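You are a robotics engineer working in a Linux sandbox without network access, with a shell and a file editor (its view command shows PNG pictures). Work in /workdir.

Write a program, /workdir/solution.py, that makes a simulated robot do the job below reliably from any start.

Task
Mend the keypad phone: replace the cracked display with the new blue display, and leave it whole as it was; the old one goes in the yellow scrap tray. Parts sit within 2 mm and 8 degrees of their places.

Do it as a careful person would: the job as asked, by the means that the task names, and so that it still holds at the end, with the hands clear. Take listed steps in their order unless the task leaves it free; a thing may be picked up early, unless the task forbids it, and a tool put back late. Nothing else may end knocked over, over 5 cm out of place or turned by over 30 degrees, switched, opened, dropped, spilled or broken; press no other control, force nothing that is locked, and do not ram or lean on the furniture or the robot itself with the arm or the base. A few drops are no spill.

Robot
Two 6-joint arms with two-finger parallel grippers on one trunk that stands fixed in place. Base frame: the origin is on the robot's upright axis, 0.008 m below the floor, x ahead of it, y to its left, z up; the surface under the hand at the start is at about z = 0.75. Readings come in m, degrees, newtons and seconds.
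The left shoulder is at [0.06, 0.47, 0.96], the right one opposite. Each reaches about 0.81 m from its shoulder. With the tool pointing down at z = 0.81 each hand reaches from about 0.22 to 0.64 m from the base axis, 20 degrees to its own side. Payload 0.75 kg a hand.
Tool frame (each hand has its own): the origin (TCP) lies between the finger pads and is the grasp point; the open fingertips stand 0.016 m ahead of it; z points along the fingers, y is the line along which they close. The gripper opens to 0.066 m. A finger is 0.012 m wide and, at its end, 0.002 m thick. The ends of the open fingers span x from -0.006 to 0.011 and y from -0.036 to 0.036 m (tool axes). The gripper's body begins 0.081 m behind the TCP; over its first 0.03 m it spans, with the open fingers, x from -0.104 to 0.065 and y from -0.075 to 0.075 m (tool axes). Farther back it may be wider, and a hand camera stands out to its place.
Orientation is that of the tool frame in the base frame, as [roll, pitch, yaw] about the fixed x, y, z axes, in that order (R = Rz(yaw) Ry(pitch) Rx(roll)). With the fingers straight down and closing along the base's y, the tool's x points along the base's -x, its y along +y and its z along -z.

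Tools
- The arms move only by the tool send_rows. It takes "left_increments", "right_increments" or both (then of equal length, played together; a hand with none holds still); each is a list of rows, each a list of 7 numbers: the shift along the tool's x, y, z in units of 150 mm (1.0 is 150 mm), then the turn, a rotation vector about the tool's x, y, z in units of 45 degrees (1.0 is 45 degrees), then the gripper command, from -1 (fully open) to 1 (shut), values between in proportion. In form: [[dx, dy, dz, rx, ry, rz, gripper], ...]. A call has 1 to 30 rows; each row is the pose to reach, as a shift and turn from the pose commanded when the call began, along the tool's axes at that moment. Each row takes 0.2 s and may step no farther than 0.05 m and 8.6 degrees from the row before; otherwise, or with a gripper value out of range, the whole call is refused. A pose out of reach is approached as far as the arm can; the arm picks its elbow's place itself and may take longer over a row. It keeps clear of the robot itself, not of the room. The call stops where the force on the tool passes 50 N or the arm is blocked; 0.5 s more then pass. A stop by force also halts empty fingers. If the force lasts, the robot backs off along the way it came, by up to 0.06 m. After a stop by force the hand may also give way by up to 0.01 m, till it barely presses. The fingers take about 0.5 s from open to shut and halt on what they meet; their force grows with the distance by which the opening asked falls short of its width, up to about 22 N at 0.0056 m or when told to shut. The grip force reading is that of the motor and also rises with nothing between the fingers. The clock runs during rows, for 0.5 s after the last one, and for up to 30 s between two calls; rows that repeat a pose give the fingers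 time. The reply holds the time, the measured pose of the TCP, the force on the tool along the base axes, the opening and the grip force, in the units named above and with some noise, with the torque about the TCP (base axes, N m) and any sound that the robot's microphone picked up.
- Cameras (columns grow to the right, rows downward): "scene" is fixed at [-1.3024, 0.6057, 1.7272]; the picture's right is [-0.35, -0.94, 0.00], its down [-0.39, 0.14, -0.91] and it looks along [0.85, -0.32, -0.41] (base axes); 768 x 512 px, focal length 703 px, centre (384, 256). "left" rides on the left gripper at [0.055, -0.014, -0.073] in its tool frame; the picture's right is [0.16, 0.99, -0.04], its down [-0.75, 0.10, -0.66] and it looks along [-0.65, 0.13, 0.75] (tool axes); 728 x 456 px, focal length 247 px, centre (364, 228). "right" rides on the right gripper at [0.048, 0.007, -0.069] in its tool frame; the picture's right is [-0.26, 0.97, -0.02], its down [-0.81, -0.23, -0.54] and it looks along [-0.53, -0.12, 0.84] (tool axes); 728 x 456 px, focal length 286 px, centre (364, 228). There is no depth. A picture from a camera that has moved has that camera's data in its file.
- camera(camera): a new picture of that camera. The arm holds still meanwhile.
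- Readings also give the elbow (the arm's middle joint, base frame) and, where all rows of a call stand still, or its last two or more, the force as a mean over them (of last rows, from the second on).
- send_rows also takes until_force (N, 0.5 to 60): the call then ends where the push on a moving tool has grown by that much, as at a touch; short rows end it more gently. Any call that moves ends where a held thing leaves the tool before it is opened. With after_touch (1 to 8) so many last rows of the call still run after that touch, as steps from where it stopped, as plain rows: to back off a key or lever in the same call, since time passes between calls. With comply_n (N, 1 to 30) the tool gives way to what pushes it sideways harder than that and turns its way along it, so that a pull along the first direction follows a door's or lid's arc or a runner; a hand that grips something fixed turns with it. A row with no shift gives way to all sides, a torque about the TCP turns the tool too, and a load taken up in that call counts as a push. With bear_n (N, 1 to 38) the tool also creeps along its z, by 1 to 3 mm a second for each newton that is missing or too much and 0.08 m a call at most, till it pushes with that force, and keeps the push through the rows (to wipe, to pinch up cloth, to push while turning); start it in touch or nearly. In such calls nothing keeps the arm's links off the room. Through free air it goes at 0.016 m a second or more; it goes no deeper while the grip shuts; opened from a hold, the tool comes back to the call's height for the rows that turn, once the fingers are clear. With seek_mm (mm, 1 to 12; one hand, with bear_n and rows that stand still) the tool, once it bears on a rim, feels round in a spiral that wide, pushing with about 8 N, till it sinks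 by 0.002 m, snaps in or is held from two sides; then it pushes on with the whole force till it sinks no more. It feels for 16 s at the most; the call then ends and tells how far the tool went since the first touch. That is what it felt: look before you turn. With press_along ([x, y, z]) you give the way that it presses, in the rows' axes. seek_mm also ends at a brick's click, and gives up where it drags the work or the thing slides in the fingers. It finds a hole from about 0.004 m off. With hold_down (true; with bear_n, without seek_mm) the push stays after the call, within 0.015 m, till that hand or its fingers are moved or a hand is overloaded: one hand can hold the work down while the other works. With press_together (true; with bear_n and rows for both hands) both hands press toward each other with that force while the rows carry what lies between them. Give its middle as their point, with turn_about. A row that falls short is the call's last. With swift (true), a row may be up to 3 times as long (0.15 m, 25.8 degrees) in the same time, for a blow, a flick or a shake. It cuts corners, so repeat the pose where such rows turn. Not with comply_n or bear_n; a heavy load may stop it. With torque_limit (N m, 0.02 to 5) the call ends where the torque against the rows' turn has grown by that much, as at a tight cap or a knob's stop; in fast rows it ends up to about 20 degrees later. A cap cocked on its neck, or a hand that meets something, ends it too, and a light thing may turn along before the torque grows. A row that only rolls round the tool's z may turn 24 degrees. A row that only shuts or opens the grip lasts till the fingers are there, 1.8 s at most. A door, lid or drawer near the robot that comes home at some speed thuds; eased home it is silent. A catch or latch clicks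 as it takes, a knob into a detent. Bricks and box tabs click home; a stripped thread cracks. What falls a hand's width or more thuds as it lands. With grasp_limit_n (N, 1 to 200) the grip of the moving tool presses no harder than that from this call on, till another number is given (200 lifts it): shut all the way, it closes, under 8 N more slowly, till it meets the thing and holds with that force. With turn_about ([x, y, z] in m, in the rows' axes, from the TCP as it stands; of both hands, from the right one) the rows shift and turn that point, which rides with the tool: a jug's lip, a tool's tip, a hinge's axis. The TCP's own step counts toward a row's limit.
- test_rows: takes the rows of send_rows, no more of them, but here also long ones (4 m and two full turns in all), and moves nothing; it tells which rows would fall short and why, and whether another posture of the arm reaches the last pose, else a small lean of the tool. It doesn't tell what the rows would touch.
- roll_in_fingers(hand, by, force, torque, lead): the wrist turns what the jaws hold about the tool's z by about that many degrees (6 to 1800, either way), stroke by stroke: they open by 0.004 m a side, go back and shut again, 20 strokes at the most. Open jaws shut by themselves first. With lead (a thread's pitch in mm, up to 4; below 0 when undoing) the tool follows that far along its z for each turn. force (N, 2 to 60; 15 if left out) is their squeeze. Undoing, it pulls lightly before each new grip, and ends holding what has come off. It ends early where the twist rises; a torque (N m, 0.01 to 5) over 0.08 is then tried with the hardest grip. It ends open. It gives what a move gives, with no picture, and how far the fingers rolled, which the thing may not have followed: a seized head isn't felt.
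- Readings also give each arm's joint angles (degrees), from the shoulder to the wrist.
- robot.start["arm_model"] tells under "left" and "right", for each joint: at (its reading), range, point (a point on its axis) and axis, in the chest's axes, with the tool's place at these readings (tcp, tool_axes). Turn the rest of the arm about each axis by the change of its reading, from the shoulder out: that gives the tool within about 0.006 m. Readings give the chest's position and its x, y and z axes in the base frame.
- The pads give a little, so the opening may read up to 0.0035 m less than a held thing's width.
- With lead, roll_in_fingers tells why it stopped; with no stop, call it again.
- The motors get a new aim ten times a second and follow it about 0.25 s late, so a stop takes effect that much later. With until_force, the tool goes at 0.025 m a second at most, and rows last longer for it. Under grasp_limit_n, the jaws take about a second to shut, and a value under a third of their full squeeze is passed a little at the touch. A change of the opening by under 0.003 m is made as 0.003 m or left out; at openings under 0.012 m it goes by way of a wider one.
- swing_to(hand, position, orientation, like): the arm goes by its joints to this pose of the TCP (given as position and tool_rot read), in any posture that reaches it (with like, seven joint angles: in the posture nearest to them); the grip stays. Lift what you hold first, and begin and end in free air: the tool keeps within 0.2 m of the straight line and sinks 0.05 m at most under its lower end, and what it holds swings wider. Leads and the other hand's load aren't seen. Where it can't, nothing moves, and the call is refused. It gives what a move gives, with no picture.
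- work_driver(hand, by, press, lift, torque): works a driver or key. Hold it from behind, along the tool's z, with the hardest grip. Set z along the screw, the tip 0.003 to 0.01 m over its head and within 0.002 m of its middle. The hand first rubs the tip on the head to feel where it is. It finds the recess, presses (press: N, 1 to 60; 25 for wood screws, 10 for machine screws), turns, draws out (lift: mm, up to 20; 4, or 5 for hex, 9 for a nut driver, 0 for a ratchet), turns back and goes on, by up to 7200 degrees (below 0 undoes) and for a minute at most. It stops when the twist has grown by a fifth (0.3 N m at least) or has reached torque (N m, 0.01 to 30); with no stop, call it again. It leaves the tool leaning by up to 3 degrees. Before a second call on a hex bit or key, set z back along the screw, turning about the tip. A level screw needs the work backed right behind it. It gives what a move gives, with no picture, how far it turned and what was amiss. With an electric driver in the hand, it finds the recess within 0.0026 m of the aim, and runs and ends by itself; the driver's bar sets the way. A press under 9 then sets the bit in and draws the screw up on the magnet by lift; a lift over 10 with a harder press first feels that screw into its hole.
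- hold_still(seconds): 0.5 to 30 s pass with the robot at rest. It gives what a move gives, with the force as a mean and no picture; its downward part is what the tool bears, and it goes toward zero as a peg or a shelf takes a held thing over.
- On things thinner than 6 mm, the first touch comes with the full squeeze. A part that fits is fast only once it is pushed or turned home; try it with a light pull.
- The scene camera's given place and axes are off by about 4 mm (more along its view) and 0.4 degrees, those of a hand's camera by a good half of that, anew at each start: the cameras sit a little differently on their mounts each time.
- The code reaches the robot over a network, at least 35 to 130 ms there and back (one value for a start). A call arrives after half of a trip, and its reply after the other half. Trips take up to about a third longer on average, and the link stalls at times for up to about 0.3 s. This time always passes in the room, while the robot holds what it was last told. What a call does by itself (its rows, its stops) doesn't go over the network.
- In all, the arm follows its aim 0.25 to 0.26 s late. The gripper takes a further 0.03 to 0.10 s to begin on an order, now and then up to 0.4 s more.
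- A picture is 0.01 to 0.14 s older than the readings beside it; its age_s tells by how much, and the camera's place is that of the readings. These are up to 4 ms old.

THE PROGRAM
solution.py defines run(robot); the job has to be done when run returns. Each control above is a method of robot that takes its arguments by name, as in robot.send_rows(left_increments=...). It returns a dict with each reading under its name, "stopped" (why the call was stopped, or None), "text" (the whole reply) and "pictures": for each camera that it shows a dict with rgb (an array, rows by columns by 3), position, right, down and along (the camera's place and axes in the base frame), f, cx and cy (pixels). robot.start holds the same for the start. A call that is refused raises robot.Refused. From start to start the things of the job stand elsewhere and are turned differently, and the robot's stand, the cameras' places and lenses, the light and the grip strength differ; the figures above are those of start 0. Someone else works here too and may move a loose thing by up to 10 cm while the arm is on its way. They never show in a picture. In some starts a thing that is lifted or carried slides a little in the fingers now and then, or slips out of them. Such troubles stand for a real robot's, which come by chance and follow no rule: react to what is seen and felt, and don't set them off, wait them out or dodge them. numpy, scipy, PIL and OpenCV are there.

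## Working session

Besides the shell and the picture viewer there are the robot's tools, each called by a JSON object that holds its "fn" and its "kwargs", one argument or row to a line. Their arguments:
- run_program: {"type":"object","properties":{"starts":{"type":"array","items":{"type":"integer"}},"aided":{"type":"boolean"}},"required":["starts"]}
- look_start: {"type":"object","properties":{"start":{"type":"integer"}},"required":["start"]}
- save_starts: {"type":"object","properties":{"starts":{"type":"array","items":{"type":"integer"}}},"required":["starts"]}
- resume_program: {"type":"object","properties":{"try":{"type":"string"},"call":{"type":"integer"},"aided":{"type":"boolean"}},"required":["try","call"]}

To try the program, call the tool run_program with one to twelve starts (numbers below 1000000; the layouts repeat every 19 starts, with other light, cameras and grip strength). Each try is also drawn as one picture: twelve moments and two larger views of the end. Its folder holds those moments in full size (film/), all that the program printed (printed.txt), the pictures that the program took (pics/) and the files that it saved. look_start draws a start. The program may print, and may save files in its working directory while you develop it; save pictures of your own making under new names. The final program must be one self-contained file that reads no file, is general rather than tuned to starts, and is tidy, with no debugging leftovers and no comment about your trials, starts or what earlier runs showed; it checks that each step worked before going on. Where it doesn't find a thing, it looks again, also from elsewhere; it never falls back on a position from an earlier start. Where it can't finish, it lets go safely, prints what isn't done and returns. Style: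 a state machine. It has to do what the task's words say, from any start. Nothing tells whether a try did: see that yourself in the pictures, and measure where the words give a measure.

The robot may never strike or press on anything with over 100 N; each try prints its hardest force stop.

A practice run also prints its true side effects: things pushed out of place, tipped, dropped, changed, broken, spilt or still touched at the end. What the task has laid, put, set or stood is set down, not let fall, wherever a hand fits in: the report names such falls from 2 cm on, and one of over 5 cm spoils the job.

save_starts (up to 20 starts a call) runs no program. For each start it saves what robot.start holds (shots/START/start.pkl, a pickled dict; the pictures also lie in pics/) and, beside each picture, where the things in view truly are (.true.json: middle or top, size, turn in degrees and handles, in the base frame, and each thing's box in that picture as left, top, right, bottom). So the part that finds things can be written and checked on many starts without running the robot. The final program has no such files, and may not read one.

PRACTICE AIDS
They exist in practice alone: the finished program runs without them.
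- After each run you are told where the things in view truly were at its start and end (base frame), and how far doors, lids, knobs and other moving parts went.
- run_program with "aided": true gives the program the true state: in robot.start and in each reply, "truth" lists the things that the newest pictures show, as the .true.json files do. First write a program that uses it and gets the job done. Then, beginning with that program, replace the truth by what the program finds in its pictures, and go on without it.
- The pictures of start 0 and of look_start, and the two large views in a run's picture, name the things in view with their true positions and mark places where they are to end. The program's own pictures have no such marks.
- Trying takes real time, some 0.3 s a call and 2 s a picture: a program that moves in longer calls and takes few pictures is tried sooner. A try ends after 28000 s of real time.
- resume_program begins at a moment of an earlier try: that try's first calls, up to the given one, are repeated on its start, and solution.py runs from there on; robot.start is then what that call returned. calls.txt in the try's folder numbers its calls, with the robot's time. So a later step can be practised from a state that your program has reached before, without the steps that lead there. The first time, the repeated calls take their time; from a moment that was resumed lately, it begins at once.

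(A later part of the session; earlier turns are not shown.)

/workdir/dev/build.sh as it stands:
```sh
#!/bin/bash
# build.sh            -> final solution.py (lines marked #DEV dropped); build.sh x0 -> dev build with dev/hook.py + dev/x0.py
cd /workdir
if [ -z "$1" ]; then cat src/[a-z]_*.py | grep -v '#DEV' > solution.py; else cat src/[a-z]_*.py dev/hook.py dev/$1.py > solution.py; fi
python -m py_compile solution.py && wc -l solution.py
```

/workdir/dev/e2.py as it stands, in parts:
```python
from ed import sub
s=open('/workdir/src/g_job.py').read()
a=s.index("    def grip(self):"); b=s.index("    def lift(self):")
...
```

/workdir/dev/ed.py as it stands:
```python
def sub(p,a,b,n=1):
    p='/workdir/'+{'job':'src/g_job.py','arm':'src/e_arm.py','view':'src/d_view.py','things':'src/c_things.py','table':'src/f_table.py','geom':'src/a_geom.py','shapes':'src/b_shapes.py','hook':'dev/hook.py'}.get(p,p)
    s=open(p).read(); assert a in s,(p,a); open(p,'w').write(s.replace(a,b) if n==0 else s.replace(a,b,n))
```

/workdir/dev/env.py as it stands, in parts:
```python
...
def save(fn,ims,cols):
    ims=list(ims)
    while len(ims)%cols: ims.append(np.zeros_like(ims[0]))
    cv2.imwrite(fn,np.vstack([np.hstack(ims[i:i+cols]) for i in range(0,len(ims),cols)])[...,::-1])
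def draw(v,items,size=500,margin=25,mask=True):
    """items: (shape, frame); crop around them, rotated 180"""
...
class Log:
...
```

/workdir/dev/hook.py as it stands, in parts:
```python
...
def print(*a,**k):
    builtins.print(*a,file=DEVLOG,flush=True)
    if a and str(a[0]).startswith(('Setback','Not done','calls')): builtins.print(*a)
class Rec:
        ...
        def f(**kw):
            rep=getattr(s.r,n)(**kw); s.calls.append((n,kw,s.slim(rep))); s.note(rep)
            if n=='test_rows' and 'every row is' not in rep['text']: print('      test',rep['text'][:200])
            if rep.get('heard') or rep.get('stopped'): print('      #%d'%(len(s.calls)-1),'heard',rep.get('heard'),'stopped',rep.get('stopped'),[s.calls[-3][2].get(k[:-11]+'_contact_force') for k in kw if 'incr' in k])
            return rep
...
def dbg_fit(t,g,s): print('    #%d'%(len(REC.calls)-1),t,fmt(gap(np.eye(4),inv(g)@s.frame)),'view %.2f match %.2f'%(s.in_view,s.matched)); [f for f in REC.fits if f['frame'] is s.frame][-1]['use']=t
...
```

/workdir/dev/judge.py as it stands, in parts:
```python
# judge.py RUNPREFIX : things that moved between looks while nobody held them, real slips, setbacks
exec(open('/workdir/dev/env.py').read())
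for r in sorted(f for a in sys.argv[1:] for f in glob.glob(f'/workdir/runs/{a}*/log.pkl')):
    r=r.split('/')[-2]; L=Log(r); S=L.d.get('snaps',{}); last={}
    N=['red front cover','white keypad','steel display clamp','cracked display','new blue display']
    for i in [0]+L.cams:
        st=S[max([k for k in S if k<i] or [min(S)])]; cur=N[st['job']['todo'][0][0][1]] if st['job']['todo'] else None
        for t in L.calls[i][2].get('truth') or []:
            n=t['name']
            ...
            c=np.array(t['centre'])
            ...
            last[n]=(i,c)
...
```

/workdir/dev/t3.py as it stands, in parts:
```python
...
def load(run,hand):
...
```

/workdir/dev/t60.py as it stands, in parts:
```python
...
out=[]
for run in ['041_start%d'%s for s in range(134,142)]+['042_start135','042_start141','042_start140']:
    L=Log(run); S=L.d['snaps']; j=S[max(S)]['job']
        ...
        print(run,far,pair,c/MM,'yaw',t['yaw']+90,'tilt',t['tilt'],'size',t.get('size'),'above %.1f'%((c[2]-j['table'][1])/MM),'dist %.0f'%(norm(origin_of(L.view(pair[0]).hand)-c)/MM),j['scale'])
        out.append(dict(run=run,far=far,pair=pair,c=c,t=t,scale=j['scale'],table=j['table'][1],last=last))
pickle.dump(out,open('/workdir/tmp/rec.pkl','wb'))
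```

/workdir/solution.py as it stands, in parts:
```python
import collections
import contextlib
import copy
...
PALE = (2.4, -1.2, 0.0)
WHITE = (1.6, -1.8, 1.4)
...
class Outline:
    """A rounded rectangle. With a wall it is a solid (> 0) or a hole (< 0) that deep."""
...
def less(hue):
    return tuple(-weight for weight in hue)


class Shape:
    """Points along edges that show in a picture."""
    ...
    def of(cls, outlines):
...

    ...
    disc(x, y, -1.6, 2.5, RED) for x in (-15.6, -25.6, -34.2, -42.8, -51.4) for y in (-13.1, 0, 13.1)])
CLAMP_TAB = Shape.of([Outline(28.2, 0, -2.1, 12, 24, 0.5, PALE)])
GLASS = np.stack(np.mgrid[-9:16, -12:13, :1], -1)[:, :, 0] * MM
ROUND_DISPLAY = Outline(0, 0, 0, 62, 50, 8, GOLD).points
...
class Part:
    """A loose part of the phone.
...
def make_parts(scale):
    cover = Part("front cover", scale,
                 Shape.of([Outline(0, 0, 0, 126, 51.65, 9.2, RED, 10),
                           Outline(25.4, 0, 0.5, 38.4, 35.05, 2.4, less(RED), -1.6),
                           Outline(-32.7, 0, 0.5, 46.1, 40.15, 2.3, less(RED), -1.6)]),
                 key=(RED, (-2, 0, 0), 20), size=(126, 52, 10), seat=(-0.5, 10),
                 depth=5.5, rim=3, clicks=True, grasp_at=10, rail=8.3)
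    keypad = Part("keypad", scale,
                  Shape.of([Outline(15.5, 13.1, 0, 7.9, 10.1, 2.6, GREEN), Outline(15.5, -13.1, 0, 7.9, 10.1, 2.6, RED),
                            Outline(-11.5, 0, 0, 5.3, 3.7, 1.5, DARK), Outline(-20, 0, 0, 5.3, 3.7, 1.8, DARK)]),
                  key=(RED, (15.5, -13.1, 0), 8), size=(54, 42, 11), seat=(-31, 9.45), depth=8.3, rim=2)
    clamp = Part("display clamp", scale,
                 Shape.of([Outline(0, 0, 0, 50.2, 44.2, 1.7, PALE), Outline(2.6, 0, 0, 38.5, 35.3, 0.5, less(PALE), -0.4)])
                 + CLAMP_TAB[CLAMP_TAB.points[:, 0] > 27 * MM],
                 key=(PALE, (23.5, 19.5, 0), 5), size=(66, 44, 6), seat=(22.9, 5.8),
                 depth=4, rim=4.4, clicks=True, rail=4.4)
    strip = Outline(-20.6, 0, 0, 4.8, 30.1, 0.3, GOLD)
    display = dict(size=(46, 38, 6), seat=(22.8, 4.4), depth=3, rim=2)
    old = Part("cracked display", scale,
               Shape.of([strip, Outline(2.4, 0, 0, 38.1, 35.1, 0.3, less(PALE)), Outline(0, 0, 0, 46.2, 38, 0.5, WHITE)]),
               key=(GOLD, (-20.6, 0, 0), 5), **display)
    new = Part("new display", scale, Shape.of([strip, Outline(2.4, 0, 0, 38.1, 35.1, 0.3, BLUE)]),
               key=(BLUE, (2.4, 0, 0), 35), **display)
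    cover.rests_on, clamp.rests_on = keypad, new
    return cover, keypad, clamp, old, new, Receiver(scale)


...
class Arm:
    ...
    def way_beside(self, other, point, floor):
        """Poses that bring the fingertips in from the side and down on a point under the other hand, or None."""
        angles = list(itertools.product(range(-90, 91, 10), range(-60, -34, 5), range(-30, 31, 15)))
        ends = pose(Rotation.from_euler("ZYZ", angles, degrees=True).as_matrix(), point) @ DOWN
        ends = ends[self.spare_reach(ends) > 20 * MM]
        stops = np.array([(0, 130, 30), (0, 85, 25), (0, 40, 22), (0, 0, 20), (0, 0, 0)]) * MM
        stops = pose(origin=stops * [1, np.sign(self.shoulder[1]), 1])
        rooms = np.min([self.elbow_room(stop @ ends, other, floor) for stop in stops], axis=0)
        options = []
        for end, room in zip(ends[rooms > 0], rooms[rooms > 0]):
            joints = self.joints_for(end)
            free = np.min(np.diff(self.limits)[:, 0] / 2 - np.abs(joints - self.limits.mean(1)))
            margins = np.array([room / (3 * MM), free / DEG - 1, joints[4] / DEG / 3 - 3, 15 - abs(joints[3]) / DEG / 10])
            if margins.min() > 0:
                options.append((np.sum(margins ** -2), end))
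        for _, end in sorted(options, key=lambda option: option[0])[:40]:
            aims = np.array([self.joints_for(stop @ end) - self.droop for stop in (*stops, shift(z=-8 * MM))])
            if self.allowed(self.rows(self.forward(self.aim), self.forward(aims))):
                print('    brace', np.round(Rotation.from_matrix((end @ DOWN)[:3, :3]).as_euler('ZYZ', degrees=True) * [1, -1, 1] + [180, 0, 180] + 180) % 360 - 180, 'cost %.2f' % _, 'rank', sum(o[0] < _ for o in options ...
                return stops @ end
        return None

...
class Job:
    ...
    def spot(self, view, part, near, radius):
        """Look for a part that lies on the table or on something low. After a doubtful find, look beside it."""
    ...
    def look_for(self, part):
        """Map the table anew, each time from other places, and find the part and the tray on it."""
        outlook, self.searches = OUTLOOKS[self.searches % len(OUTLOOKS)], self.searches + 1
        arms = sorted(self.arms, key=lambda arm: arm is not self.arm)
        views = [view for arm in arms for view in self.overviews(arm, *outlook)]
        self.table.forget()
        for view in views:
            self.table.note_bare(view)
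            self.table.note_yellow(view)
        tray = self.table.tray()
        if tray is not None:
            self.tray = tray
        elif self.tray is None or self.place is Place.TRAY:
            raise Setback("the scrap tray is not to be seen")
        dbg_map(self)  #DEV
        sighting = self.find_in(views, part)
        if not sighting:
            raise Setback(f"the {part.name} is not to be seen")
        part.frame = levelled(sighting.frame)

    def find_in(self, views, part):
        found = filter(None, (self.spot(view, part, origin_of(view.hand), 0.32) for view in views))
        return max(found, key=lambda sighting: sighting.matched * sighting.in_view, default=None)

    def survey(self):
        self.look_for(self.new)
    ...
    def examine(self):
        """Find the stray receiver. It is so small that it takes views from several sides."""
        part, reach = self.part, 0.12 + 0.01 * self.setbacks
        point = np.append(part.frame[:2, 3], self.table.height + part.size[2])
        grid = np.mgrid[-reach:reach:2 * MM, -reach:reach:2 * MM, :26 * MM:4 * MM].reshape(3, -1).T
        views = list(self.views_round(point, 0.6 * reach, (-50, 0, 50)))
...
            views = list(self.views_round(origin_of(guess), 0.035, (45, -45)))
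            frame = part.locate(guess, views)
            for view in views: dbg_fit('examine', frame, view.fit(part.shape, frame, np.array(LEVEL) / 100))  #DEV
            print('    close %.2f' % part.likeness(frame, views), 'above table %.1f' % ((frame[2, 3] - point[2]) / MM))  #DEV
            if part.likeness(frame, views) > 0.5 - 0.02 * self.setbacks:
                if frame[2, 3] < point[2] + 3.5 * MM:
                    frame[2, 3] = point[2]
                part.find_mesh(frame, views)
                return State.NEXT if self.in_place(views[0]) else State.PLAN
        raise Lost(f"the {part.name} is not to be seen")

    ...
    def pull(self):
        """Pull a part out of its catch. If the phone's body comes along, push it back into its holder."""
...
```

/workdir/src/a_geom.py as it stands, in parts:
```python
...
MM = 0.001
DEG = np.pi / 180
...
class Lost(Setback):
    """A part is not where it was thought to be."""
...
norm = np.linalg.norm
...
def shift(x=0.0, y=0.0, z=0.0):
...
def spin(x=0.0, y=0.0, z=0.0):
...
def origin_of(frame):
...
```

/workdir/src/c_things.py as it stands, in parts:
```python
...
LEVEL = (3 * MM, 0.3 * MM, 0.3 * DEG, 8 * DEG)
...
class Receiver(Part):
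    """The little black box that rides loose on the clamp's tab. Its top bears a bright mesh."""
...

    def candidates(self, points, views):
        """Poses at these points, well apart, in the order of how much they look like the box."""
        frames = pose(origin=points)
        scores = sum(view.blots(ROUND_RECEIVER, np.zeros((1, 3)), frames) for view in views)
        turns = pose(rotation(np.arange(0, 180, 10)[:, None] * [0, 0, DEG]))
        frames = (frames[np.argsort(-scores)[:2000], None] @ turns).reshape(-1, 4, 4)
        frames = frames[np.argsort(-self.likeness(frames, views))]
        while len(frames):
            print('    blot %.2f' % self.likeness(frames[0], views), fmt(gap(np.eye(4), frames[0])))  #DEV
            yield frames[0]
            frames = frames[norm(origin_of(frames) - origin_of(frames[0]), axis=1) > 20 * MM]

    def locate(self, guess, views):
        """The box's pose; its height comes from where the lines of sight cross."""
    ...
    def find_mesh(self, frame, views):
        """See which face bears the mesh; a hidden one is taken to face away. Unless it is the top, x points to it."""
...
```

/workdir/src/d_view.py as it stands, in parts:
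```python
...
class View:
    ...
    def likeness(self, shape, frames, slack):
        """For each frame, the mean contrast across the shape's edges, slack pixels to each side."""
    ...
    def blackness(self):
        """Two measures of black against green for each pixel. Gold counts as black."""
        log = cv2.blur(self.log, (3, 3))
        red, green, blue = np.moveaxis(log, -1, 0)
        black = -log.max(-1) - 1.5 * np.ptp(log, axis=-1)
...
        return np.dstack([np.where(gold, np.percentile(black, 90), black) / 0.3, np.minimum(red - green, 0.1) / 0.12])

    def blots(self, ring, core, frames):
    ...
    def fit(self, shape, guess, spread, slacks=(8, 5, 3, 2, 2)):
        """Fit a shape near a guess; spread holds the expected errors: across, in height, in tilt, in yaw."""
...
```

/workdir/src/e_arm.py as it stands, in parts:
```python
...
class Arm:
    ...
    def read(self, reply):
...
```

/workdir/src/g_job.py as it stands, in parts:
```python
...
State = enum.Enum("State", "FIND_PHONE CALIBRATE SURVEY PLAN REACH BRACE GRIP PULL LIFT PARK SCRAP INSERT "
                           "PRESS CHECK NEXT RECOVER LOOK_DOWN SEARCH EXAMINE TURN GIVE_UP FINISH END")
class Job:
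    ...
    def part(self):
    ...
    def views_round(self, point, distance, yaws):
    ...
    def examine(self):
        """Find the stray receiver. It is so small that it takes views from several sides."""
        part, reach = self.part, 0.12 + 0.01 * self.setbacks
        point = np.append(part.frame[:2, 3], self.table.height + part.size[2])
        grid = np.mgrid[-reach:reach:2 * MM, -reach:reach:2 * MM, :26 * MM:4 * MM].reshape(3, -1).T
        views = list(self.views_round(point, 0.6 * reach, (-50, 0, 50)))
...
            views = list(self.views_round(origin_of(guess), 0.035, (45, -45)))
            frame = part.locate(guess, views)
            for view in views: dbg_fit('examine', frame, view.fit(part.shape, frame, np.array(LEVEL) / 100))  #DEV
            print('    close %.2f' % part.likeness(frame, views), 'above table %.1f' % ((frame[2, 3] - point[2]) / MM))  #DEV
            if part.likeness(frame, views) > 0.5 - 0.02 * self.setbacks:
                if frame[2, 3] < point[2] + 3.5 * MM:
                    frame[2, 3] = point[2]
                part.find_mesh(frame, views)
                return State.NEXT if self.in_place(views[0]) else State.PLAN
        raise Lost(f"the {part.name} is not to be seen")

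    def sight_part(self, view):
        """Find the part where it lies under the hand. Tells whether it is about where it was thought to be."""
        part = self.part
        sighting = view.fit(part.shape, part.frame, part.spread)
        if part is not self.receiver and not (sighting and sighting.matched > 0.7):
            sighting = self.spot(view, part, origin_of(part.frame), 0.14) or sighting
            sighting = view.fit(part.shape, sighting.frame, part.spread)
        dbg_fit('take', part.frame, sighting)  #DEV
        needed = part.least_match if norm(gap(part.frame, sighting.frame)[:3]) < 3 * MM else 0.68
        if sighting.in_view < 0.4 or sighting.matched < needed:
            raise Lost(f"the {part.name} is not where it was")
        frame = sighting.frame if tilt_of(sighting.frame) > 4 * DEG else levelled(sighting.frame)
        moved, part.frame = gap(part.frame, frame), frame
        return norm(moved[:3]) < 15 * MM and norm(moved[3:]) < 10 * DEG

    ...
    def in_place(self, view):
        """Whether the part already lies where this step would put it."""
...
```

```bash
cd /workdir/dev && cat > /tmp/e1.py <<'EOF'
exec(open('ed.py').read())
sub('view','''        gold = cv2.dilate(np.uint8((green - blue > 0.15) & (red - green > 0.07)), np.ones((2, 2)))
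        return np.dstack([np.where(gold, np.percentile(black, 90), black) / 0.3, np.minimum(red - green, 0.1) / 0.12])
''','''        warm = np.minimum(red - green, 0.5 - (red - green)).clip(-0.3, 0.1)
        gold = cv2.dilate(np.uint8((green - blue > 0.15) & (warm > 0.07)), np.ones((2, 2)))
        return np.dstack([np.where(gold, np.percentile(black, 90), black) / 0.3, warm / 0.12])
''')
sub('view','Two measures of black against green for each pixel.','Two measures of black against green or red for each pixel.')
s=open('/workdir/src/g_job.py').read()
a=s.index("        for guess in itertools.islice(part.candidates"); b=s.index("    def sight_part")
s=s[:a]+'''        found = []
        for guess in itertools.islice(part.candidates(point + grid, views), 5):
            close = list(self.views_round(origin_of(guess), 0.035, (45, -45)))
            frame = part.locate(guess, close)
            found.append((part.certainty(frame, close), frame, close))
            for view in close: dbg_fit('examine', frame, view.fit(part.shape, frame, np.array(LEVEL) / 100))  #DEV
            print('    close %.2f' % found[-1][0], 'above table %.1f' % ((frame[2, 3] - point[2]) / MM))  #DEV
            if found[-1][0] > 0.8:
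                break
        certainty, frame, close = max(found, key=lambda find: find[0])
        if certainty < 0.55 - 0.01 * self.setbacks:
            raise Lost(f"the {part.name} is not to be seen")
        if frame[2, 3] < point[2] + 3.5 * MM:
            frame[2, 3] = point[2]
        part.find_mesh(frame, close)
        return State.NEXT if self.in_place(close[0]) else State.PLAN

'''+s[b:]
open('/workdir/src/g_job.py','w').write(s)
sub('things','''    def candidates(self''','''    def certainty(self, frame, views):
        matched = np.mean([view.fit(self.shape, frame, LEVEL, (3, 2)).matched for view in views])
        return (2 * self.likeness(frame, views) + matched) / 3

    def candidates(self''')
EOF
python /tmp/e1.py; cd ..; sed -i "s/\['042_start135','042_start141','042_start140'\]/['042_start135','042_start141','044_start137','044_start139','044_start141','045_start142']/; s/^        print(run,far.*//; s/out.append(dict(/out.append(dict(pairs=pairs,/" dev/t60.py; python -W ignore dev/t60.py; cat > dev/t62.py <<'EOF'
exec(open('/workdir/dev/env.py').read())
import io,contextlib,collections
truths=lambda *a:None; n=collections.Counter(); ims=[]
for e in pickle.load(open('/workdir/tmp/rec.pkl','rb')):
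    key=(e['run'],tuple(np.round(e['c']/0.01)),e['t']['tilt']); n[key]+=1
    if n[key]>1: continue
    L=Log(e['run']); p=Receiver(e['scale']); t=e['t']
    point=np.append(e['last'][:2,3],e['table']+p.size[2]); reach=0.12; far=[L.view(i) for i in e['far']]
    with contextlib.redirect_stdout(io.StringIO()):
        C=list(itertools.islice(p.candidates(point+np.mgrid[-reach:reach:2 * MM, -reach:reach:2 * MM, :26 * MM:4 * MM].reshape(3, -1).T,far),5))
    P=[[L.view(i) for i in q] for q in e['pairs']]; row=[]
    for c in C:
        vs=min(P,key=lambda q:norm(origin_of(q[0].hand)-origin_of(c))); d=norm((origin_of(vs[0].hand)+origin_of(vs[1].hand))[:2]/2-c[:2,3])
        row.append(('*' if norm(origin_of(c)-e['c'])<0.008 else ' ')+'%.2f/'%p.likeness(c,far)+('%5.2f'%p.certainty(p.locate(c,vs),vs) if d<0.04 else '  -  '))
    print(e['run'][:3],e['run'][-3:],'tilt %3d'%t['tilt'],'h %2.0f'%((e['c'][2]-e['table'])/MM),'flung %3.0f'%(norm((e['c']-point)[:2])/MM),' '.join(row))
    if e['run'] in('044_start137','044_start141','041_start138'):
        ims+=[draw(v,[(p.shape[::5],shift(*e['c'])@spin(z=(t['yaw']+90)*DEG))],size=150,margin=25,mask=False) for v in far]
save('/workdir/tmp/m0.png',ims,6)
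EOF
python -W ignore dev/t62.py
```

```text
041 134 tilt   0 h  6 flung  10 *0.89/ 0.81  0.71/  -    0.61/  -    0.53/  -    0.48/  -  
041 135 tilt  90 h  6 flung  47  0.83/  -   *0.68/ 0.94  0.66/  -    0.65/  -    0.33/  -  
041 136 tilt 180 h  5 flung  32  0.74/  -   *0.60/ 0.95  0.54/  -    0.45/  -    0.43/  -  
041 137 tilt 146 h 14 flung  22  0.67/  -    0.49/  -   *0.49/ 0.60  0.42/  -    0.39/  -  
041 138 tilt   0 h 26 flung   6  0.51/  -    0.50/  -    0.48/  -    0.42/  -    0.39/  -  
041 139 tilt  90 h  6 flung  12  0.69/  -    0.60/  -    0.55/  -    0.52/ 0.08  0.51/  -  
041 140 tilt 180 h 20 flung  59  0.54/  -    0.48/ 0.27  0.44/  -   *0.42/ 0.81  0.36/  -  
041 141 tilt 180 h  5 flung  27 *0.74/ 0.76  0.46/  -    0.44/-0.08  0.30/  -    0.29/ 0.21
042 135 tilt   0 h  5 flung  38 *0.79/ 0.98  0.32/ 0.17  0.32/ 0.06  0.30/  -    0.29/  -  
042 141 tilt  90 h  6 flung  42 *0.70/ 0.97  0.44/  -    0.44/  -    0.42/  -    0.41/  -  
042 141 tilt  90 h 29 flung   0 *0.54/ 0.58  0.46/ 0.49  0.41/  -    0.34/ 0.31  0.32/ 0.35
044 137 tilt   0 h 28 flung 191  0.55/  -    0.48/  -    0.47/  -    0.46/  -    0.36/  -  
044 137 tilt  90 h  7 flung  33  0.44/  -    0.42/  -    0.41/  -    0.38/  -    0.37/  -  
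044 139 tilt   0 h  5 flung  25 *0.98/ 0.99  0.68/  -    0.54/ 0.25  0.53/  -    0.51/ 0.44
044 141 tilt  90 h 31 flung 159  0.48/ 0.16  0.47/ 0.07  0.42/ 0.35  0.39/ 0.26  0.32/ 0.23
045 142 tilt  90 h  7 flung   1 *0.87/ 0.93  0.37/  -    0.35/  -    0.30/  -    0.30/  -  
045 142 tilt   0 h  5 flung   3 *0.74/  -    0.39/  -    0.34/  -    0.34/  -    0.34/ 0.38
```

```bash
cd /workdir/dev && cat > /tmp/e1.py <<'EOF'
exec(open('ed.py').read())
sub('job','''        point = np.append(part.frame[:2, 3], self.table.height + part.size[2])
        grid''','''        near = self.phone @ part.seat if self.setbacks % 3 == 2 else part.frame
        point = np.append(near[:2, 3], self.table.height + part.size[2])
        grid''')
sub('job','''        sighting = self.find_in(views, part)
''','''        found = filter(None, (self.spot(view, part, origin_of(view.hand), 0.32) for view in views))
        sighting = max(found, key=lambda sighting: sighting.matched * sighting.in_view, default=None)
''')
sub('job','''    def find_in(self, views, part):
        found = filter(None, (self.spot(view, part, origin_of(view.hand), 0.32) for view in views))
        return max(found, key=lambda sighting: sighting.matched * sighting.in_view, default=None)

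''','')
sub('geom','import collections\n','''"""Replace the cracked display of a keypad phone.

Both arms first calibrate their joints and cameras on the closed phone. The nearer arm then lays the front
cover, the keypad and the display clamp on the table, while the other holds the phone down for each pull.
The cracked display goes in the scrap tray, the new one in the phone, and the parts go back in reverse order.
Things are found by fitting their outlines to the pictures of the hand cameras; catches are checked by ear.
"""

import collections
''')
sub('things','''                 Shape.of([Outline(0, 0, 0, 50.2, 44.2, 1.7, PALE), Outline(2.6, 0, 0, 38.5, 35.3, 0.5, less(PALE), -0.4)])
                 + CLAMP_TAB[CLAMP_TAB.points[:, 0] > 27 * MM],''','''                 Shape.of([Outline(0, 0, 0, 50.2, 44.2, 1.7, PALE),
                           Outline(2.6, 0, 0, 38.5, 35.3, 0.5, less(PALE), -0.4)]) + tab[tab.points[:, 0] > 27 * MM],''')
sub('things','CLAMP_TAB = Shape.of([Outline(28.2, 0, -2.1, 12, 24, 0.5, PALE)])\n','')
sub('things','    clamp = Part(','    tab = Shape.of([Outline(28.2, 0, -2.1, 12, 24, 0.5, PALE)])\n    clamp = Part(')
sub('things','''               Shape.of([strip, Outline(2.4, 0, 0, 38.1, 35.1, 0.3, less(PALE)), Outline(0, 0, 0, 46.2, 38, 0.5, WHITE)]),''','''               Shape.of([strip, Outline(2.4, 0, 0, 38.1, 35.1, 0.3, less(PALE)),
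                         Outline(0, 0, 0, 46.2, 38, 0.5, WHITE)]),''')
sub('arm','''            margins = np.array([room / (3 * MM), free / DEG - 1, joints[4] / DEG / 3 - 3, 15 - abs(joints[3]) / DEG / 10])
''','''            roll, bend = joints[3:5] / DEG
            margins = np.array([room / (3 * MM), free / DEG - 1, bend / 3 - 3, 15 - abs(roll) / 10])
''')
EOF
python /tmp/e1.py; cd ..; sed -i "s/cur=N\[\(st\['job'\]\['todo'\]\[0\]\[0\]\[1\]\)\]/cur=(list(N)+['gold mesh receiver'])[\1]/" dev/judge.py; dev/build.sh; awk 'length>120{print FILENAME": "FNR": "length}' solution.py; python - <<'EOF'
import ast,re,collections
s=open('/workdir/solution.py').read(); c=collections.Counter(re.findall(r'[A-Za-z_]\w*',s)); t=ast.parse(s)
names=set()
for n in ast.walk(t):
    if isinstance(n,(ast.FunctionDef,ast.ClassDef)): names.add(n.name)
    if isinstance(n,ast.Name) and isinstance(n.ctx,ast.Store): names.add(n.id)
    if isinstance(n,ast.Attribute) and isinstance(n.ctx,ast.Store): names.add(n.attr)
print([n for n in names if c[n]<2 and c[n.upper()]==0])
import builtins
args={a.arg for n in ast.walk(t) if isinstance(n,ast.arguments) for a in n.args+([n.vararg] if n.vararg else [])}
print({n.id for n in ast.walk(t) if isinstance(n,ast.Name)}-names-args-set(dir(builtins)))
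EOF
```

```text
1610 solution.py
['__bool__', '__add__', '__getitem__']
{'enum', 'functools', 're', 'copy', 'Rotation', 'np', 'contextlib', 'itertools', 'cv2', 'collections'}
```

{"fn": "run_program", "kwargs": {
  "starts": [1000,1001,1002,1003,1004,1005,1006,1007,1008,1009],
  "aided": false
}}

```text
start 1000: the program ran to its end; ended at 985 s after 1138 calls; force stops 0; side effects: none; picture: runs/046_start1000/film.png
truly, at the start (base frame, m): new blue display middle [0.376, -0.116, 0.68], turned -65.0 degrees; white keypad middle [0.35, 0.059, 0.688], turned -87.0 degrees; keypad phone body middle [0.379, 0.061, 0.68], turned -87.0 degrees; steel display clamp middle [0.402, 0.062, 0.687], turned -87.0 degrees; red front cover middle [0.379, 0.061, 0.689], turned -87.0 degrees; cracked display middle [0.4, 0.062, 0.686], turned -87.0 degrees; scrap top [0.418, 0.218, 0.669], turned -68.0 degrees; yellow scrap tray middle [0.418, 0.218, 0.676], turned -68.0 degrees; leaflet middle [0.628, 0.138, 0.797], turned -82.0 degrees; yellow screen adapter middle [0.387, 0.406, 0.682], turned -60.0 degrees; blue processor board middle [0.455, 0.446, 0.679], turned -60.0 degrees; fixture parts board middle [0.367, 0.439, 0.671], turned -60.0 degrees; spare part board middle [0.372, -0.119, 0.671], turned -91.0 degrees; red power adapter middle [0.349, 0.47, 0.682], turned -60.0 degrees; green radio board middle [0.418, 0.51, 0.679], turned -60.0 degrees
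truly, at the end (base frame, m): new blue display middle [0.4, 0.063, 0.686], turned -86.0 degrees; white keypad middle [0.258, 0.081, 0.67], turned -90.0 degrees; keypad phone body middle [0.379, 0.061, 0.68], turned -87.0 degrees; steel display clamp middle [0.257, 0.018, 0.685], turned 90.0 degrees; red front cover middle [0.304, 0.16, 0.669], turned -90.0 degrees; cracked display middle [0.416, 0.205, 0.672], turned -66.0 degrees; scrap top [0.418, 0.218, 0.669], turned -68.0 degrees; brass thumb nut middle [0.321, 0.368, 0.68], turned -60.0 degrees; yellow screen adapter middle [0.387, 0.406, 0.682], turned -60.0 degrees; red power adapter middle [0.349, 0.47, 0.682], turned -60.0 degrees; fixture parts board middle [0.367, 0.439, 0.671], turned -60.0 degrees; yellow scrap tray middle [0.418, 0.218, 0.676], turned -68.0 degrees; blue processor board middle [0.455, 0.446, 0.679], turned -60.0 degrees; green radio board middle [0.418, 0.51, 0.679], turned -60.0 degrees; spare part board middle [0.372, -0.119, 0.671], turned -91.0 degrees; board test fixture middle [0.369, 0.656, 0.692], turned -87.0 degrees
Setback: the left arm was stopped: stopped in row 9 (left hand): the held thing left the tool; the commanded pose is now the measured one
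Setback: the fingers didn't get hold of the display clamp
Setback: the display clamp is not where it was
Setback: the display clamp is not where it was
Setback: the display clamp is not where it was
Setback: the display clamp is not where it was
Setback: the display clamp is not where it was
Setback: the display clamp is not where it was
Setback: the display clamp is not where it was
Setback: the display clamp is not where it was
Not done: display clamp in the phone; receiver in the phone; keypad in the phone; front cover in the phone

start 1001: the program ran to its end; ended at 843 s after 1166 calls; force stops 0; side effects: none; picture: runs/046_start1001/film.png
truly, at the start (base frame, m): new blue display middle [0.525, 0.066, 0.751], turned -162.0 degrees; white keypad middle [0.466, -0.107, 0.759], turned -95.0 degrees; keypad phone body middle [0.496, -0.11, 0.75], turned -95.0 degrees; red front cover middle [0.496, -0.11, 0.76], turned -95.0 degrees; cracked display middle [0.518, -0.111, 0.756], turned -95.0 degrees; scrap top [0.457, -0.333, 0.738], turned 27.0 degrees; spare part board middle [0.524, 0.071, 0.741], turned 174.0 degrees; yellow scrap tray middle [0.457, -0.333, 0.746], turned 27.0 degrees; brass thumb nut middle [0.401, 0.374, 0.749], turned -97.0 degrees; yellow screen adapter middle [0.475, 0.365, 0.751], turned -97.0 degrees; blue processor board middle [0.553, 0.355, 0.749], turned -97.0 degrees; leaflet middle [0.731, -0.141, 0.874], turned -83.0 degrees; fixture parts board middle [0.48, 0.405, 0.741], turned -97.0 degrees
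truly, at the end (base frame, m): new blue display middle [0.519, -0.111, 0.756], turned -95.0 degrees; gold mesh receiver middle [0.547, -0.114, 0.759], turned -94.0 degrees; white keypad middle [0.467, -0.107, 0.759], turned -95.0 degrees; keypad phone body middle [0.496, -0.11, 0.75], turned -95.0 degrees; steel display clamp middle [0.521, -0.112, 0.758], turned -94.0 degrees; red front cover middle [0.496, -0.11, 0.76], turned -94.0 degrees; cracked display middle [0.455, -0.332, 0.741], turned -139.0 degrees; scrap top [0.457, -0.333, 0.738], turned 27.0 degrees; brass thumb nut middle [0.401, 0.374, 0.749], turned -97.0 degrees; brass thumb nut middle [0.411, 0.452, 0.749], turned -97.0 degrees; yellow scrap tray middle [0.457, -0.333, 0.746], turned 27.0 degrees; yellow screen adapter middle [0.475, 0.365, 0.751], turned -97.0 degrees; fixture parts board middle [0.48, 0.405, 0.741], turned -97.0 degrees; red power adapter middle [0.485, 0.442, 0.751], turned -97.0 degrees; spare part board middle [0.524, 0.071, 0.741], turned 174.0 degrees; board test fixture middle [0.601, 0.573, 0.761], turned -92.0 degrees

start 1002: the program ran to its end; ended at 895 s after 1107 calls; force stops 0; side effects: none; picture: runs/046_start1002/film.png
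truly, at the start (base frame, m): new blue display middle [0.339, -0.243, 0.732], turned 96.0 degrees; white keypad middle [0.337, -0.117, 0.739], turned -95.0 degrees; keypad phone body middle [0.369, -0.12, 0.731], turned -95.0 degrees; steel display clamp middle [0.394, -0.122, 0.738], turned -95.0 degrees; red front cover middle [0.369, -0.12, 0.74], turned -95.0 degrees; cracked display middle [0.392, -0.122, 0.737], turned -95.0 degrees; scrap top [0.405, 0.048, 0.72], turned -83.0 degrees; yellow scrap tray middle [0.405, 0.048, 0.727], turned -83.0 degrees; spare part board middle [0.335, -0.243, 0.722], turned -92.0 degrees; leaflet middle [0.597, -0.133, 0.856], turned -100.0 degrees; brass thumb nut middle [0.331, 0.311, 0.731], turned -95.0 degrees; yellow screen adapter middle [0.409, 0.305, 0.733], turned -95.0 degrees; blue processor board middle [0.49, 0.298, 0.732], turned -95.0 degrees; fixture parts board middle [0.412, 0.343, 0.723], turned -95.0 degrees; brass thumb nut middle [0.337, 0.385, 0.731], turned -95.0 degrees; red power adapter middle [0.415, 0.379, 0.733], turned -95.0 degrees
truly, at the end (base frame, m): new blue display middle [0.392, -0.121, 0.737], turned -94.0 degrees; gold mesh receiver middle [0.425, -0.166, 0.73], turned -80.0 degrees; white keypad middle [0.244, -0.202, 0.721], turned -105.0 degrees; keypad phone body middle [0.369, -0.12, 0.731], turned -95.0 degrees; steel display clamp middle [0.394, -0.122, 0.738], turned -94.0 degrees; red front cover middle [0.264, -0.014, 0.72], turned -75.0 degrees; cracked display middle [0.41, 0.017, 0.723], turned -42.0 degrees; scrap top [0.409, 0.012, 0.72], turned -73.0 degrees; brass thumb nut middle [0.337, 0.385, 0.731], turned -95.0 degrees; brass thumb nut middle [0.331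, 0.311, 0.731], turned -95.0 degrees; red power adapter middle [0.415, 0.379, 0.733], turned -95.0 degrees; yellow screen adapter middle [0.409, 0.305, 0.733], turned -95.0 degrees; spare part board middle [0.335, -0.243, 0.722], turned -92.0 degrees; fixture parts board middle [0.412, 0.343, 0.723], turned -95.0 degrees; green radio board middle [0.496, 0.372, 0.732], turned -95.0 degrees; blue processor board middle [0.49, 0.298, 0.732], turned -95.0 degrees
Setback: the receiver is not in its seat
Setback: the receiver is not to be seen
Setback: the receiver is not to be seen
Setback: the receiver is not to be seen
Setback: the receiver is not to be seen
Setback: the receiver is not to be seen
Setback: the receiver is not to be seen
Setback: the receiver is not to be seen
Setback: the receiver is not to be seen
Not done: receiver in the phone; keypad in the phone; front cover in the phone

start 1003: the program ran to its end; ended at 781 s after 1060 calls; force stops 0; side effects: none; picture: runs/046_start1003/film.png
truly, at the start (base frame, m): new blue display middle [0.492, 0.034, 0.768], turned -89.0 degrees; white keypad middle [0.428, -0.127, 0.775], turned -95.0 degrees; keypad phone body middle [0.461, -0.13, 0.767], turned -95.0 degrees; steel display clamp middle [0.488, -0.133, 0.775], turned -95.0 degrees; red front cover middle [0.461, -0.13, 0.776], turned -95.0 degrees; cracked display middle [0.485, -0.132, 0.773], turned -95.0 degrees; scrap top [0.489, -0.248, 0.756], turned 179.0 degrees; yellow scrap tray middle [0.489, -0.248, 0.763], turned 179.0 degrees; spare part board middle [0.496, 0.032, 0.759], turned -69.0 degrees; brass thumb nut middle [0.443, 0.284, 0.768], turned -93.0 degrees; yellow screen adapter middle [0.526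, 0.28, 0.77], turned -93.0 degrees; brass thumb nut middle [0.447, 0.364, 0.768], turned -93.0 degrees; fixture parts board middle [0.528, 0.321, 0.759], turned -93.0 degrees; blue processor board middle [0.613, 0.276, 0.768], turned -93.0 degrees
truly, at the end (base frame, m): new blue display middle [0.485, -0.132, 0.773], turned -95.0 degrees; white keypad middle [0.428, -0.127, 0.775], turned -95.0 degrees; keypad phone body middle [0.461, -0.13, 0.767], turned -95.0 degrees; steel display clamp middle [0.488, -0.133, 0.775], turned -95.0 degrees; red front cover middle [0.461, -0.13, 0.776], turned -95.0 degrees; cracked display middle [0.49, -0.248, 0.759], turned -16.0 degrees; scrap top [0.489, -0.248, 0.756], turned 179.0 degrees; brass thumb nut middle [0.443, 0.284, 0.768], turned -93.0 degrees; red power adapter middle [0.53, 0.36, 0.77], turned -93.0 degrees; yellow scrap tray middle [0.489, -0.248, 0.763], turned 179.0 degrees; yellow screen adapter middle [0.526, 0.28, 0.77], turned -93.0 degrees; fixture parts board middle [0.528, 0.321, 0.759], turned -93.0 degrees; green radio board middle [0.617, 0.356, 0.768], turned -93.0 degrees; blue processor board middle [0.613, 0.276, 0.768], turned -93.0 degrees; spare part board middle [0.496, 0.032, 0.759], turned -69.0 degrees

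start 1004: the program ran to its end; ended at 824 s after 1185 calls; force stops 0; side effects: none; picture: runs/046_start1004/film.png
truly, at the start (base frame, m): new blue display middle [0.477, -0.081, 0.674], turned 42.0 degrees; white keypad middle [0.406, 0.079, 0.679], turned -90.0 degrees; keypad phone body middle [0.435, 0.079, 0.673], turned -90.0 degrees; steel display clamp middle [0.46, 0.08, 0.679], turned -90.0 degrees; red front cover middle [0.435, 0.079, 0.68], turned -90.0 degrees; cracked display middle [0.457, 0.079, 0.678], turned -90.0 degrees; scrap top [0.458, 0.22, 0.664], turned -97.0 degrees; brass thumb nut middle [0.394, 0.399, 0.675], turned -80.0 degrees; yellow scrap tray middle [0.458, 0.22, 0.67], turned -97.0 degrees; yellow screen adapter middle [0.471, 0.413, 0.677], turned -80.0 degrees; spare part board middle [0.482, -0.08, 0.666], turned -122.0 degrees; brass thumb nut middle [0.381, 0.471, 0.675], turned -80.0 degrees; fixture parts board middle [0.464, 0.45, 0.666], turned -80.0 degrees; red power adapter middle [0.457, 0.485, 0.677], turned -80.0 degrees; blue processor board middle [0.551, 0.428, 0.675], turned -80.0 degrees; green radio board middle [0.538, 0.5, 0.675], turned -80.0 degrees
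truly, at the end (base frame, m): new blue display middle [0.457, 0.079, 0.678], turned -89.0 degrees; white keypad middle [0.406, 0.079, 0.679], turned -90.0 degrees; keypad phone body middle [0.435, 0.079, 0.673], turned -90.0 degrees; steel display clamp middle [0.46, 0.08, 0.679], turned -88.0 degrees; red front cover middle [0.435, 0.079, 0.68], turned -90.0 degrees; cracked display middle [0.458, 0.22, 0.666], turned -100.0 degrees; scrap top [0.458, 0.22, 0.664], turned -97.0 degrees; brass thumb nut middle [0.381, 0.471, 0.675], turned -80.0 degrees; yellow screen adapter middle [0.471, 0.413, 0.677], turned -80.0 degrees; red power adapter middle [0.457, 0.485, 0.677], turned -80.0 degrees; fixture parts board middle [0.464, 0.45, 0.666], turned -80.0 degrees; yellow scrap tray middle [0.458, 0.22, 0.67], turned -97.0 degrees; blue processor board middle [0.551, 0.428, 0.675], turned -80.0 degrees; green radio board middle [0.538, 0.5, 0.675], turned -80.0 degrees; board test fixture middle [0.458, 0.636, 0.686], turned -90.0 degrees; spare part board middle [0.482, -0.08, 0.666], turned -122.0 degrees

start 1005: the program ran to its end; ended at 832 s after 1082 calls; force stops 0; side effects: none; picture: runs/046_start1005/film.png
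truly, at the start (base frame, m): new blue display middle [0.358, -0.055, 0.771], turned 97.0 degrees; gold mesh receiver middle [0.464, 0.085, 0.78], turned -87.0 degrees; white keypad middle [0.377, 0.081, 0.779], turned -87.0 degrees; keypad phone body middle [0.409, 0.082, 0.771], turned -87.0 degrees; red front cover middle [0.409, 0.082, 0.78], turned -87.0 degrees; cracked display middle [0.433, 0.083, 0.777], turned -87.0 degrees; scrap top [0.447, 0.261, 0.759], turned -94.0 degrees; yellow scrap tray middle [0.447, 0.261, 0.766], turned -94.0 degrees; brass thumb nut middle [0.351, 0.456, 0.771], turned -52.0 degrees; spare part board middle [0.356, -0.05, 0.762], turned -77.0 degrees; yellow screen adapter middle [0.417, 0.509, 0.774], turned -52.0 degrees; blue processor board middle [0.487, 0.564, 0.772], turned -52.0 degrees; fixture parts board middle [0.391, 0.542, 0.762], turned -52.0 degrees; brass thumb nut middle [0.3, 0.521, 0.771], turned -52.0 degrees; red power adapter middle [0.367, 0.573, 0.774], turned -52.0 degrees; green radio board middle [0.437, 0.629, 0.772], turned -52.0 degrees
truly, at the end (base frame, m): new blue display middle [0.434, 0.083, 0.777], turned -87.0 degrees; white keypad middle [0.377, 0.081, 0.779], turned -87.0 degrees; keypad phone body middle [0.409, 0.082, 0.771], turned -87.0 degrees; steel display clamp middle [0.436, 0.083, 0.778], turned -87.0 degrees; red front cover middle [0.409, 0.082, 0.78], turned -87.0 degrees; cracked display middle [0.448, 0.258, 0.762], turned -95.0 degrees; scrap top [0.447, 0.261, 0.759], turned -94.0 degrees; brass thumb nut middle [0.351, 0.456, 0.771], turned -52.0 degrees; brass thumb nut middle [0.3, 0.521, 0.771], turned -52.0 degrees; yellow scrap tray middle [0.447, 0.261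, 0.766], turned -94.0 degrees; yellow screen adapter middle [0.417, 0.509, 0.774], turned -52.0 degrees; fixture parts board middle [0.391, 0.542, 0.762], turned -52.0 degrees; red power adapter middle [0.367, 0.573, 0.774], turned -52.0 degrees; blue processor board middle [0.487, 0.564, 0.772], turned -52.0 degrees; green radio board middle [0.437, 0.629, 0.772], turned -52.0 degrees; spare part board middle [0.356, -0.05, 0.762], turned -77.0 degrees
Setback: the left arm was stopped: stopped in row 11 (left hand): the held thing left the tool; the commanded pose is now the measured one
Setback: the left arm was stopped: stopped in row 5 (left hand): the held thing left the tool; the commanded pose is now the measured one

start 1006: the program ran to its end; ended at 719 s after 1085 calls; force stops 0; side effects: none; picture: runs/046_start1006/film.png
truly, at the start (base frame, m): new blue display middle [0.379, -0.256, 0.756], turned 103.0 degrees; white keypad middle [0.36, -0.094, 0.764], turned -96.0 degrees; keypad phone body middle [0.391, -0.098, 0.756], turned -96.0 degrees; steel display clamp middle [0.416, -0.1, 0.763], turned -96.0 degrees; red front cover middle [0.391, -0.098, 0.765], turned -96.0 degrees; cracked display middle [0.414, -0.1, 0.762], turned -96.0 degrees; scrap top [0.436, 0.096, 0.745], turned -100.0 degrees; spare part board middle [0.376, -0.256, 0.746], turned -103.0 degrees; yellow scrap tray middle [0.436, 0.096, 0.752], turned -100.0 degrees; leaflet middle [0.668, -0.09, 0.882], turned -88.0 degrees; brass thumb nut middle [0.344, 0.331, 0.755], turned -89.0 degrees; yellow screen adapter middle [0.428, 0.333, 0.757], turned -89.0 degrees; blue processor board middle [0.517, 0.335, 0.757], turned -89.0 degrees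; fixture parts board middle [0.428, 0.369, 0.747], turned -89.0 degrees; brass thumb nut middle [0.343, 0.402, 0.755], turned -89.0 degrees
truly, at the end (base frame, m): new blue display middle [0.414, -0.1, 0.762], turned -96.0 degrees; white keypad middle [0.36, -0.094, 0.764], turned -96.0 degrees; keypad phone body middle [0.391, -0.098, 0.756], turned -96.0 degrees; steel display clamp middle [0.416, -0.1, 0.763], turned -96.0 degrees; red front cover middle [0.391, -0.098, 0.765], turned -96.0 degrees; cracked display middle [0.437, 0.095, 0.747], turned -100.0 degrees; scrap top [0.436, 0.096, 0.745], turned -100.0 degrees; brass thumb nut middle [0.344, 0.331, 0.755], turned -89.0 degrees; spare part board middle [0.376, -0.256, 0.746], turned -103.0 degrees; fixture parts board middle [0.428, 0.369, 0.747], turned -89.0 degrees; blue processor board middle [0.517, 0.335, 0.757], turned -89.0 degrees; green radio board middle [0.515, 0.406, 0.757], turned -89.0 degrees; board test fixture middle [0.451, 0.561, 0.766], turned -99.0 degrees; yellow scrap tray middle [0.436, 0.096, 0.752], turned -100.0 degrees
Setback: the keypad sits askew

start 1007: the program ran to its end; ended at 697 s after 1068 calls; force stops 0; side effects: none; picture: runs/046_start1007/film.png
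truly, at the start (base frame, m): new blue display middle [0.4, -0.235, 0.766], turned 83.0 degrees; white keypad middle [0.35, -0.062, 0.775], turned -88.0 degrees; keypad phone body middle [0.381, -0.06, 0.766], turned -88.0 degrees; steel display clamp middle [0.406, -0.059, 0.774], turned -88.0 degrees; red front cover middle [0.381, -0.06, 0.776], turned -88.0 degrees; cracked display middle [0.404, -0.06, 0.772], turned -88.0 degrees; scrap top [0.406, 0.135, 0.754], turned -101.0 degrees; yellow scrap tray middle [0.406, 0.135, 0.762], turned -101.0 degrees; spare part board middle [0.401, -0.233, 0.756], turned -100.0 degrees; leaflet middle [0.615, -0.121, 0.9], turned -98.0 degrees; brass thumb nut middle [0.29, 0.352, 0.765], turned -84.0 degrees; yellow screen adapter middle [0.373, 0.361, 0.768], turned -84.0 degrees; blue processor board middle [0.459, 0.37, 0.766], turned -84.0 degrees; fixture parts board middle [0.368, 0.404, 0.756], turned -84.0 degrees; brass thumb nut middle [0.281, 0.435, 0.765], turned -84.0 degrees; red power adapter middle [0.363, 0.445, 0.768], turned -84.0 degrees
truly, at the end (base frame, m): new blue display middle [0.404, -0.059, 0.772], turned -88.0 degrees; white keypad middle [0.35, -0.062, 0.775], turned -88.0 degrees; keypad phone body middle [0.381, -0.06, 0.766], turned -88.0 degrees; steel display clamp middle [0.406, -0.059, 0.774], turned -88.0 degrees; red front cover middle [0.381, -0.06, 0.776], turned -88.0 degrees; cracked display middle [0.407, 0.132, 0.757], turned -100.0 degrees; scrap top [0.406, 0.135, 0.754], turned -101.0 degrees; brass thumb nut middle [0.29, 0.352, 0.765], turned -84.0 degrees; red power adapter middle [0.363, 0.445, 0.768], turned -84.0 degrees; fixture parts board middle [0.368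, 0.404, 0.756], turned -84.0 degrees; blue processor board middle [0.459, 0.37, 0.766], turned -84.0 degrees; spare part board middle [0.401, -0.233, 0.756], turned -100.0 degrees; green radio board middle [0.45, 0.454, 0.766], turned -84.0 degrees; yellow scrap tray middle [0.406, 0.135, 0.762], turned -101.0 degrees; board test fixture middle [0.356, 0.596, 0.779], turned -76.0 degrees; leaflet middle [0.615, -0.121, 0.9], turned -98.0 degrees

start 1008: the program ran to its end; ended at 747 s after 1057 calls; force stops 0; side effects: none; picture: runs/046_start1008/film.png
truly, at the start (base frame, m): new blue display middle [0.503, -0.13, 0.761], turned -80.0 degrees; white keypad middle [0.444, 0.073, 0.766], turned -89.0 degrees; keypad phone body middle [0.475, 0.073, 0.758], turned -89.0 degrees; red front cover middle [0.475, 0.073, 0.767], turned -89.0 degrees; cracked display middle [0.498, 0.074, 0.764], turned -89.0 degrees; scrap top [0.494, 0.24, 0.748], turned -91.0 degrees; spare part board middle [0.504, -0.132, 0.751], turned -88.0 degrees; yellow scrap tray middle [0.494, 0.24, 0.756], turned -91.0 degrees; blue processor board middle [0.486, 0.413, 0.76], turned -148.0 degrees; yellow screen adapter middle [0.442, 0.483, 0.762], turned -148.0 degrees; green radio board middle [0.551, 0.454, 0.76], turned -148.0 degrees; fixture parts board middle [0.475, 0.504, 0.751], turned -148.0 degrees; brass thumb nut middle [0.4, 0.55, 0.759], turned -148.0 degrees; red power adapter middle [0.507, 0.524, 0.762], turned -148.0 degrees
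truly, at the end (base frame, m): new blue display middle [0.498, 0.074, 0.764], turned -89.0 degrees; white keypad middle [0.444, 0.073, 0.766], turned -89.0 degrees; keypad phone body middle [0.475, 0.073, 0.758], turned -89.0 degrees; steel display clamp middle [0.5, 0.074, 0.766], turned -89.0 degrees; red front cover middle [0.475, 0.073, 0.767], turned -90.0 degrees; cracked display middle [0.495, 0.241, 0.751], turned -91.0 degrees; scrap top [0.494, 0.24, 0.748], turned -91.0 degrees; brass thumb nut middle [0.4, 0.55, 0.759], turned -148.0 degrees; fixture parts board middle [0.475, 0.504, 0.751], turned -148.0 degrees; yellow scrap tray middle [0.494, 0.24, 0.756], turned -91.0 degrees; red power adapter middle [0.507, 0.524, 0.762], turned -148.0 degrees; brass thumb nut middle [0.465, 0.59, 0.759], turned -148.0 degrees; spare part board middle [0.504, -0.132, 0.751], turned -88.0 degrees
Setback: the left arm was stopped: stopped in row 11 (left hand): the held thing left the tool; the commanded pose is now the measured one

start 1009: the program ran to its end; ended at 791 s after 1145 calls; force stops 0; side effects: none; picture: runs/046_start1009/film.png
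truly, at the start (base frame, m): new blue display middle [0.382, -0.184, 0.69], turned 92.0 degrees; white keypad middle [0.357, -0.025, 0.697], turned -97.0 degrees; keypad phone body middle [0.385, -0.028, 0.689], turned -97.0 degrees; steel display clamp middle [0.409, -0.031, 0.696], turned -97.0 degrees; red front cover middle [0.385, -0.028, 0.698], turned -97.0 degrees; cracked display middle [0.406, -0.031, 0.695], turned -97.0 degrees; scrap top [0.423, 0.126, 0.679], turned -87.0 degrees; yellow scrap tray middle [0.423, 0.126, 0.686], turned -87.0 degrees; spare part board middle [0.386, -0.181, 0.681], turned -92.0 degrees; leaflet middle [0.632, -0.02, 0.795], turned -102.0 degrees; blue processor board middle [0.492, 0.325, 0.689], turned -108.0 degrees; yellow screen adapter middle [0.413, 0.35, 0.691], turned -108.0 degrees; brass thumb nut middle [0.338, 0.374, 0.689], turned -108.0 degrees; fixture parts board middle [0.423, 0.382, 0.681], turned -108.0 degrees; green radio board middle [0.511, 0.387, 0.689], turned -108.0 degrees; red power adapter middle [0.433, 0.412, 0.691], turned -108.0 degrees
truly, at the end (base frame, m): new blue display middle [0.406, -0.031, 0.695], turned -97.0 degrees; white keypad middle [0.358, -0.025, 0.697], turned -97.0 degrees; keypad phone body middle [0.385, -0.028, 0.689], turned -97.0 degrees; steel display clamp middle [0.409, -0.031, 0.696], turned -97.0 degrees; red front cover middle [0.385, -0.028, 0.698], turned -97.0 degrees; cracked display middle [0.425, 0.124, 0.681], turned -83.0 degrees; scrap top [0.423, 0.126, 0.679], turned -87.0 degrees; brass thumb nut middle [0.338, 0.374, 0.689], turned -108.0 degrees; yellow screen adapter middle [0.413, 0.35, 0.691], turned -108.0 degrees; red power adapter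 middle [0.433, 0.412, 0.691], turned -108.0 degrees; fixture parts board middle [0.423, 0.382, 0.681], turned -108.0 degrees; blue processor board middle [0.492, 0.325, 0.689], turned -108.0 degrees; green radio board middle [0.511, 0.387, 0.689], turned -108.0 degrees; spare part board middle [0.386, -0.181, 0.681], turned -92.0 degrees; board test fixture middle [0.457, 0.537, 0.7], turned -95.0 degrees; yellow scrap tray middle [0.423, 0.126, 0.686], turned -87.0 degrees
Setback: the new display sits askew
```

```bash
cd /workdir && cp -r src src_046 && cat > dev/pv.py <<'EOF'
# pv.py RUN size cols n.. : contact sheet of the program's n-th pictures (centre crop, turned 180)
import sys,glob,cv2,numpy as np
fs=sorted([f for f in glob.glob(f'/workdir/runs/{sys.argv[1]}/pics/*.png') if '/000_' not in f],key=lambda f:int(f.split('/')[-1].split('_')[0]))
w,cols=int(sys.argv[2]),int(sys.argv[3]); ims=[]; ns=[]
for a in sys.argv[4:]: ns+=range(int(a.split('-')[0]),int(a.split('-')[-1])+1)
for n in ns:
    im=cv2.imread(fs[n])[::-1,::-1][60:456,166:562]; im=cv2.resize(np.uint8(255*(im/255)**0.75),(w,w),interpolation=cv2.INTER_AREA)
    cv2.putText(im,'%d %s'%(n,fs[n].split('/')[-1][:-4]),(3,12),0,0.4,(0,255,255),1,cv2.LINE_AA); ims.append(im)
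while len(ims)%cols: ims.append(ims[0]*0)
cv2.imwrite('/workdir/tmp/m0.png',np.vstack([np.hstack(ims[i:i+cols]) for i in range(0,len(ims),cols)]))
EOF
python dev/pv.py 046_start1000 190 6 30-53; sed -n 800,803p runs/046_start1000/calls.txt
```

```text
800 562.0 s test_rows
801 562.8 s send_rows
802 562.8 s test_rows
803 563.6 s send_rows
```

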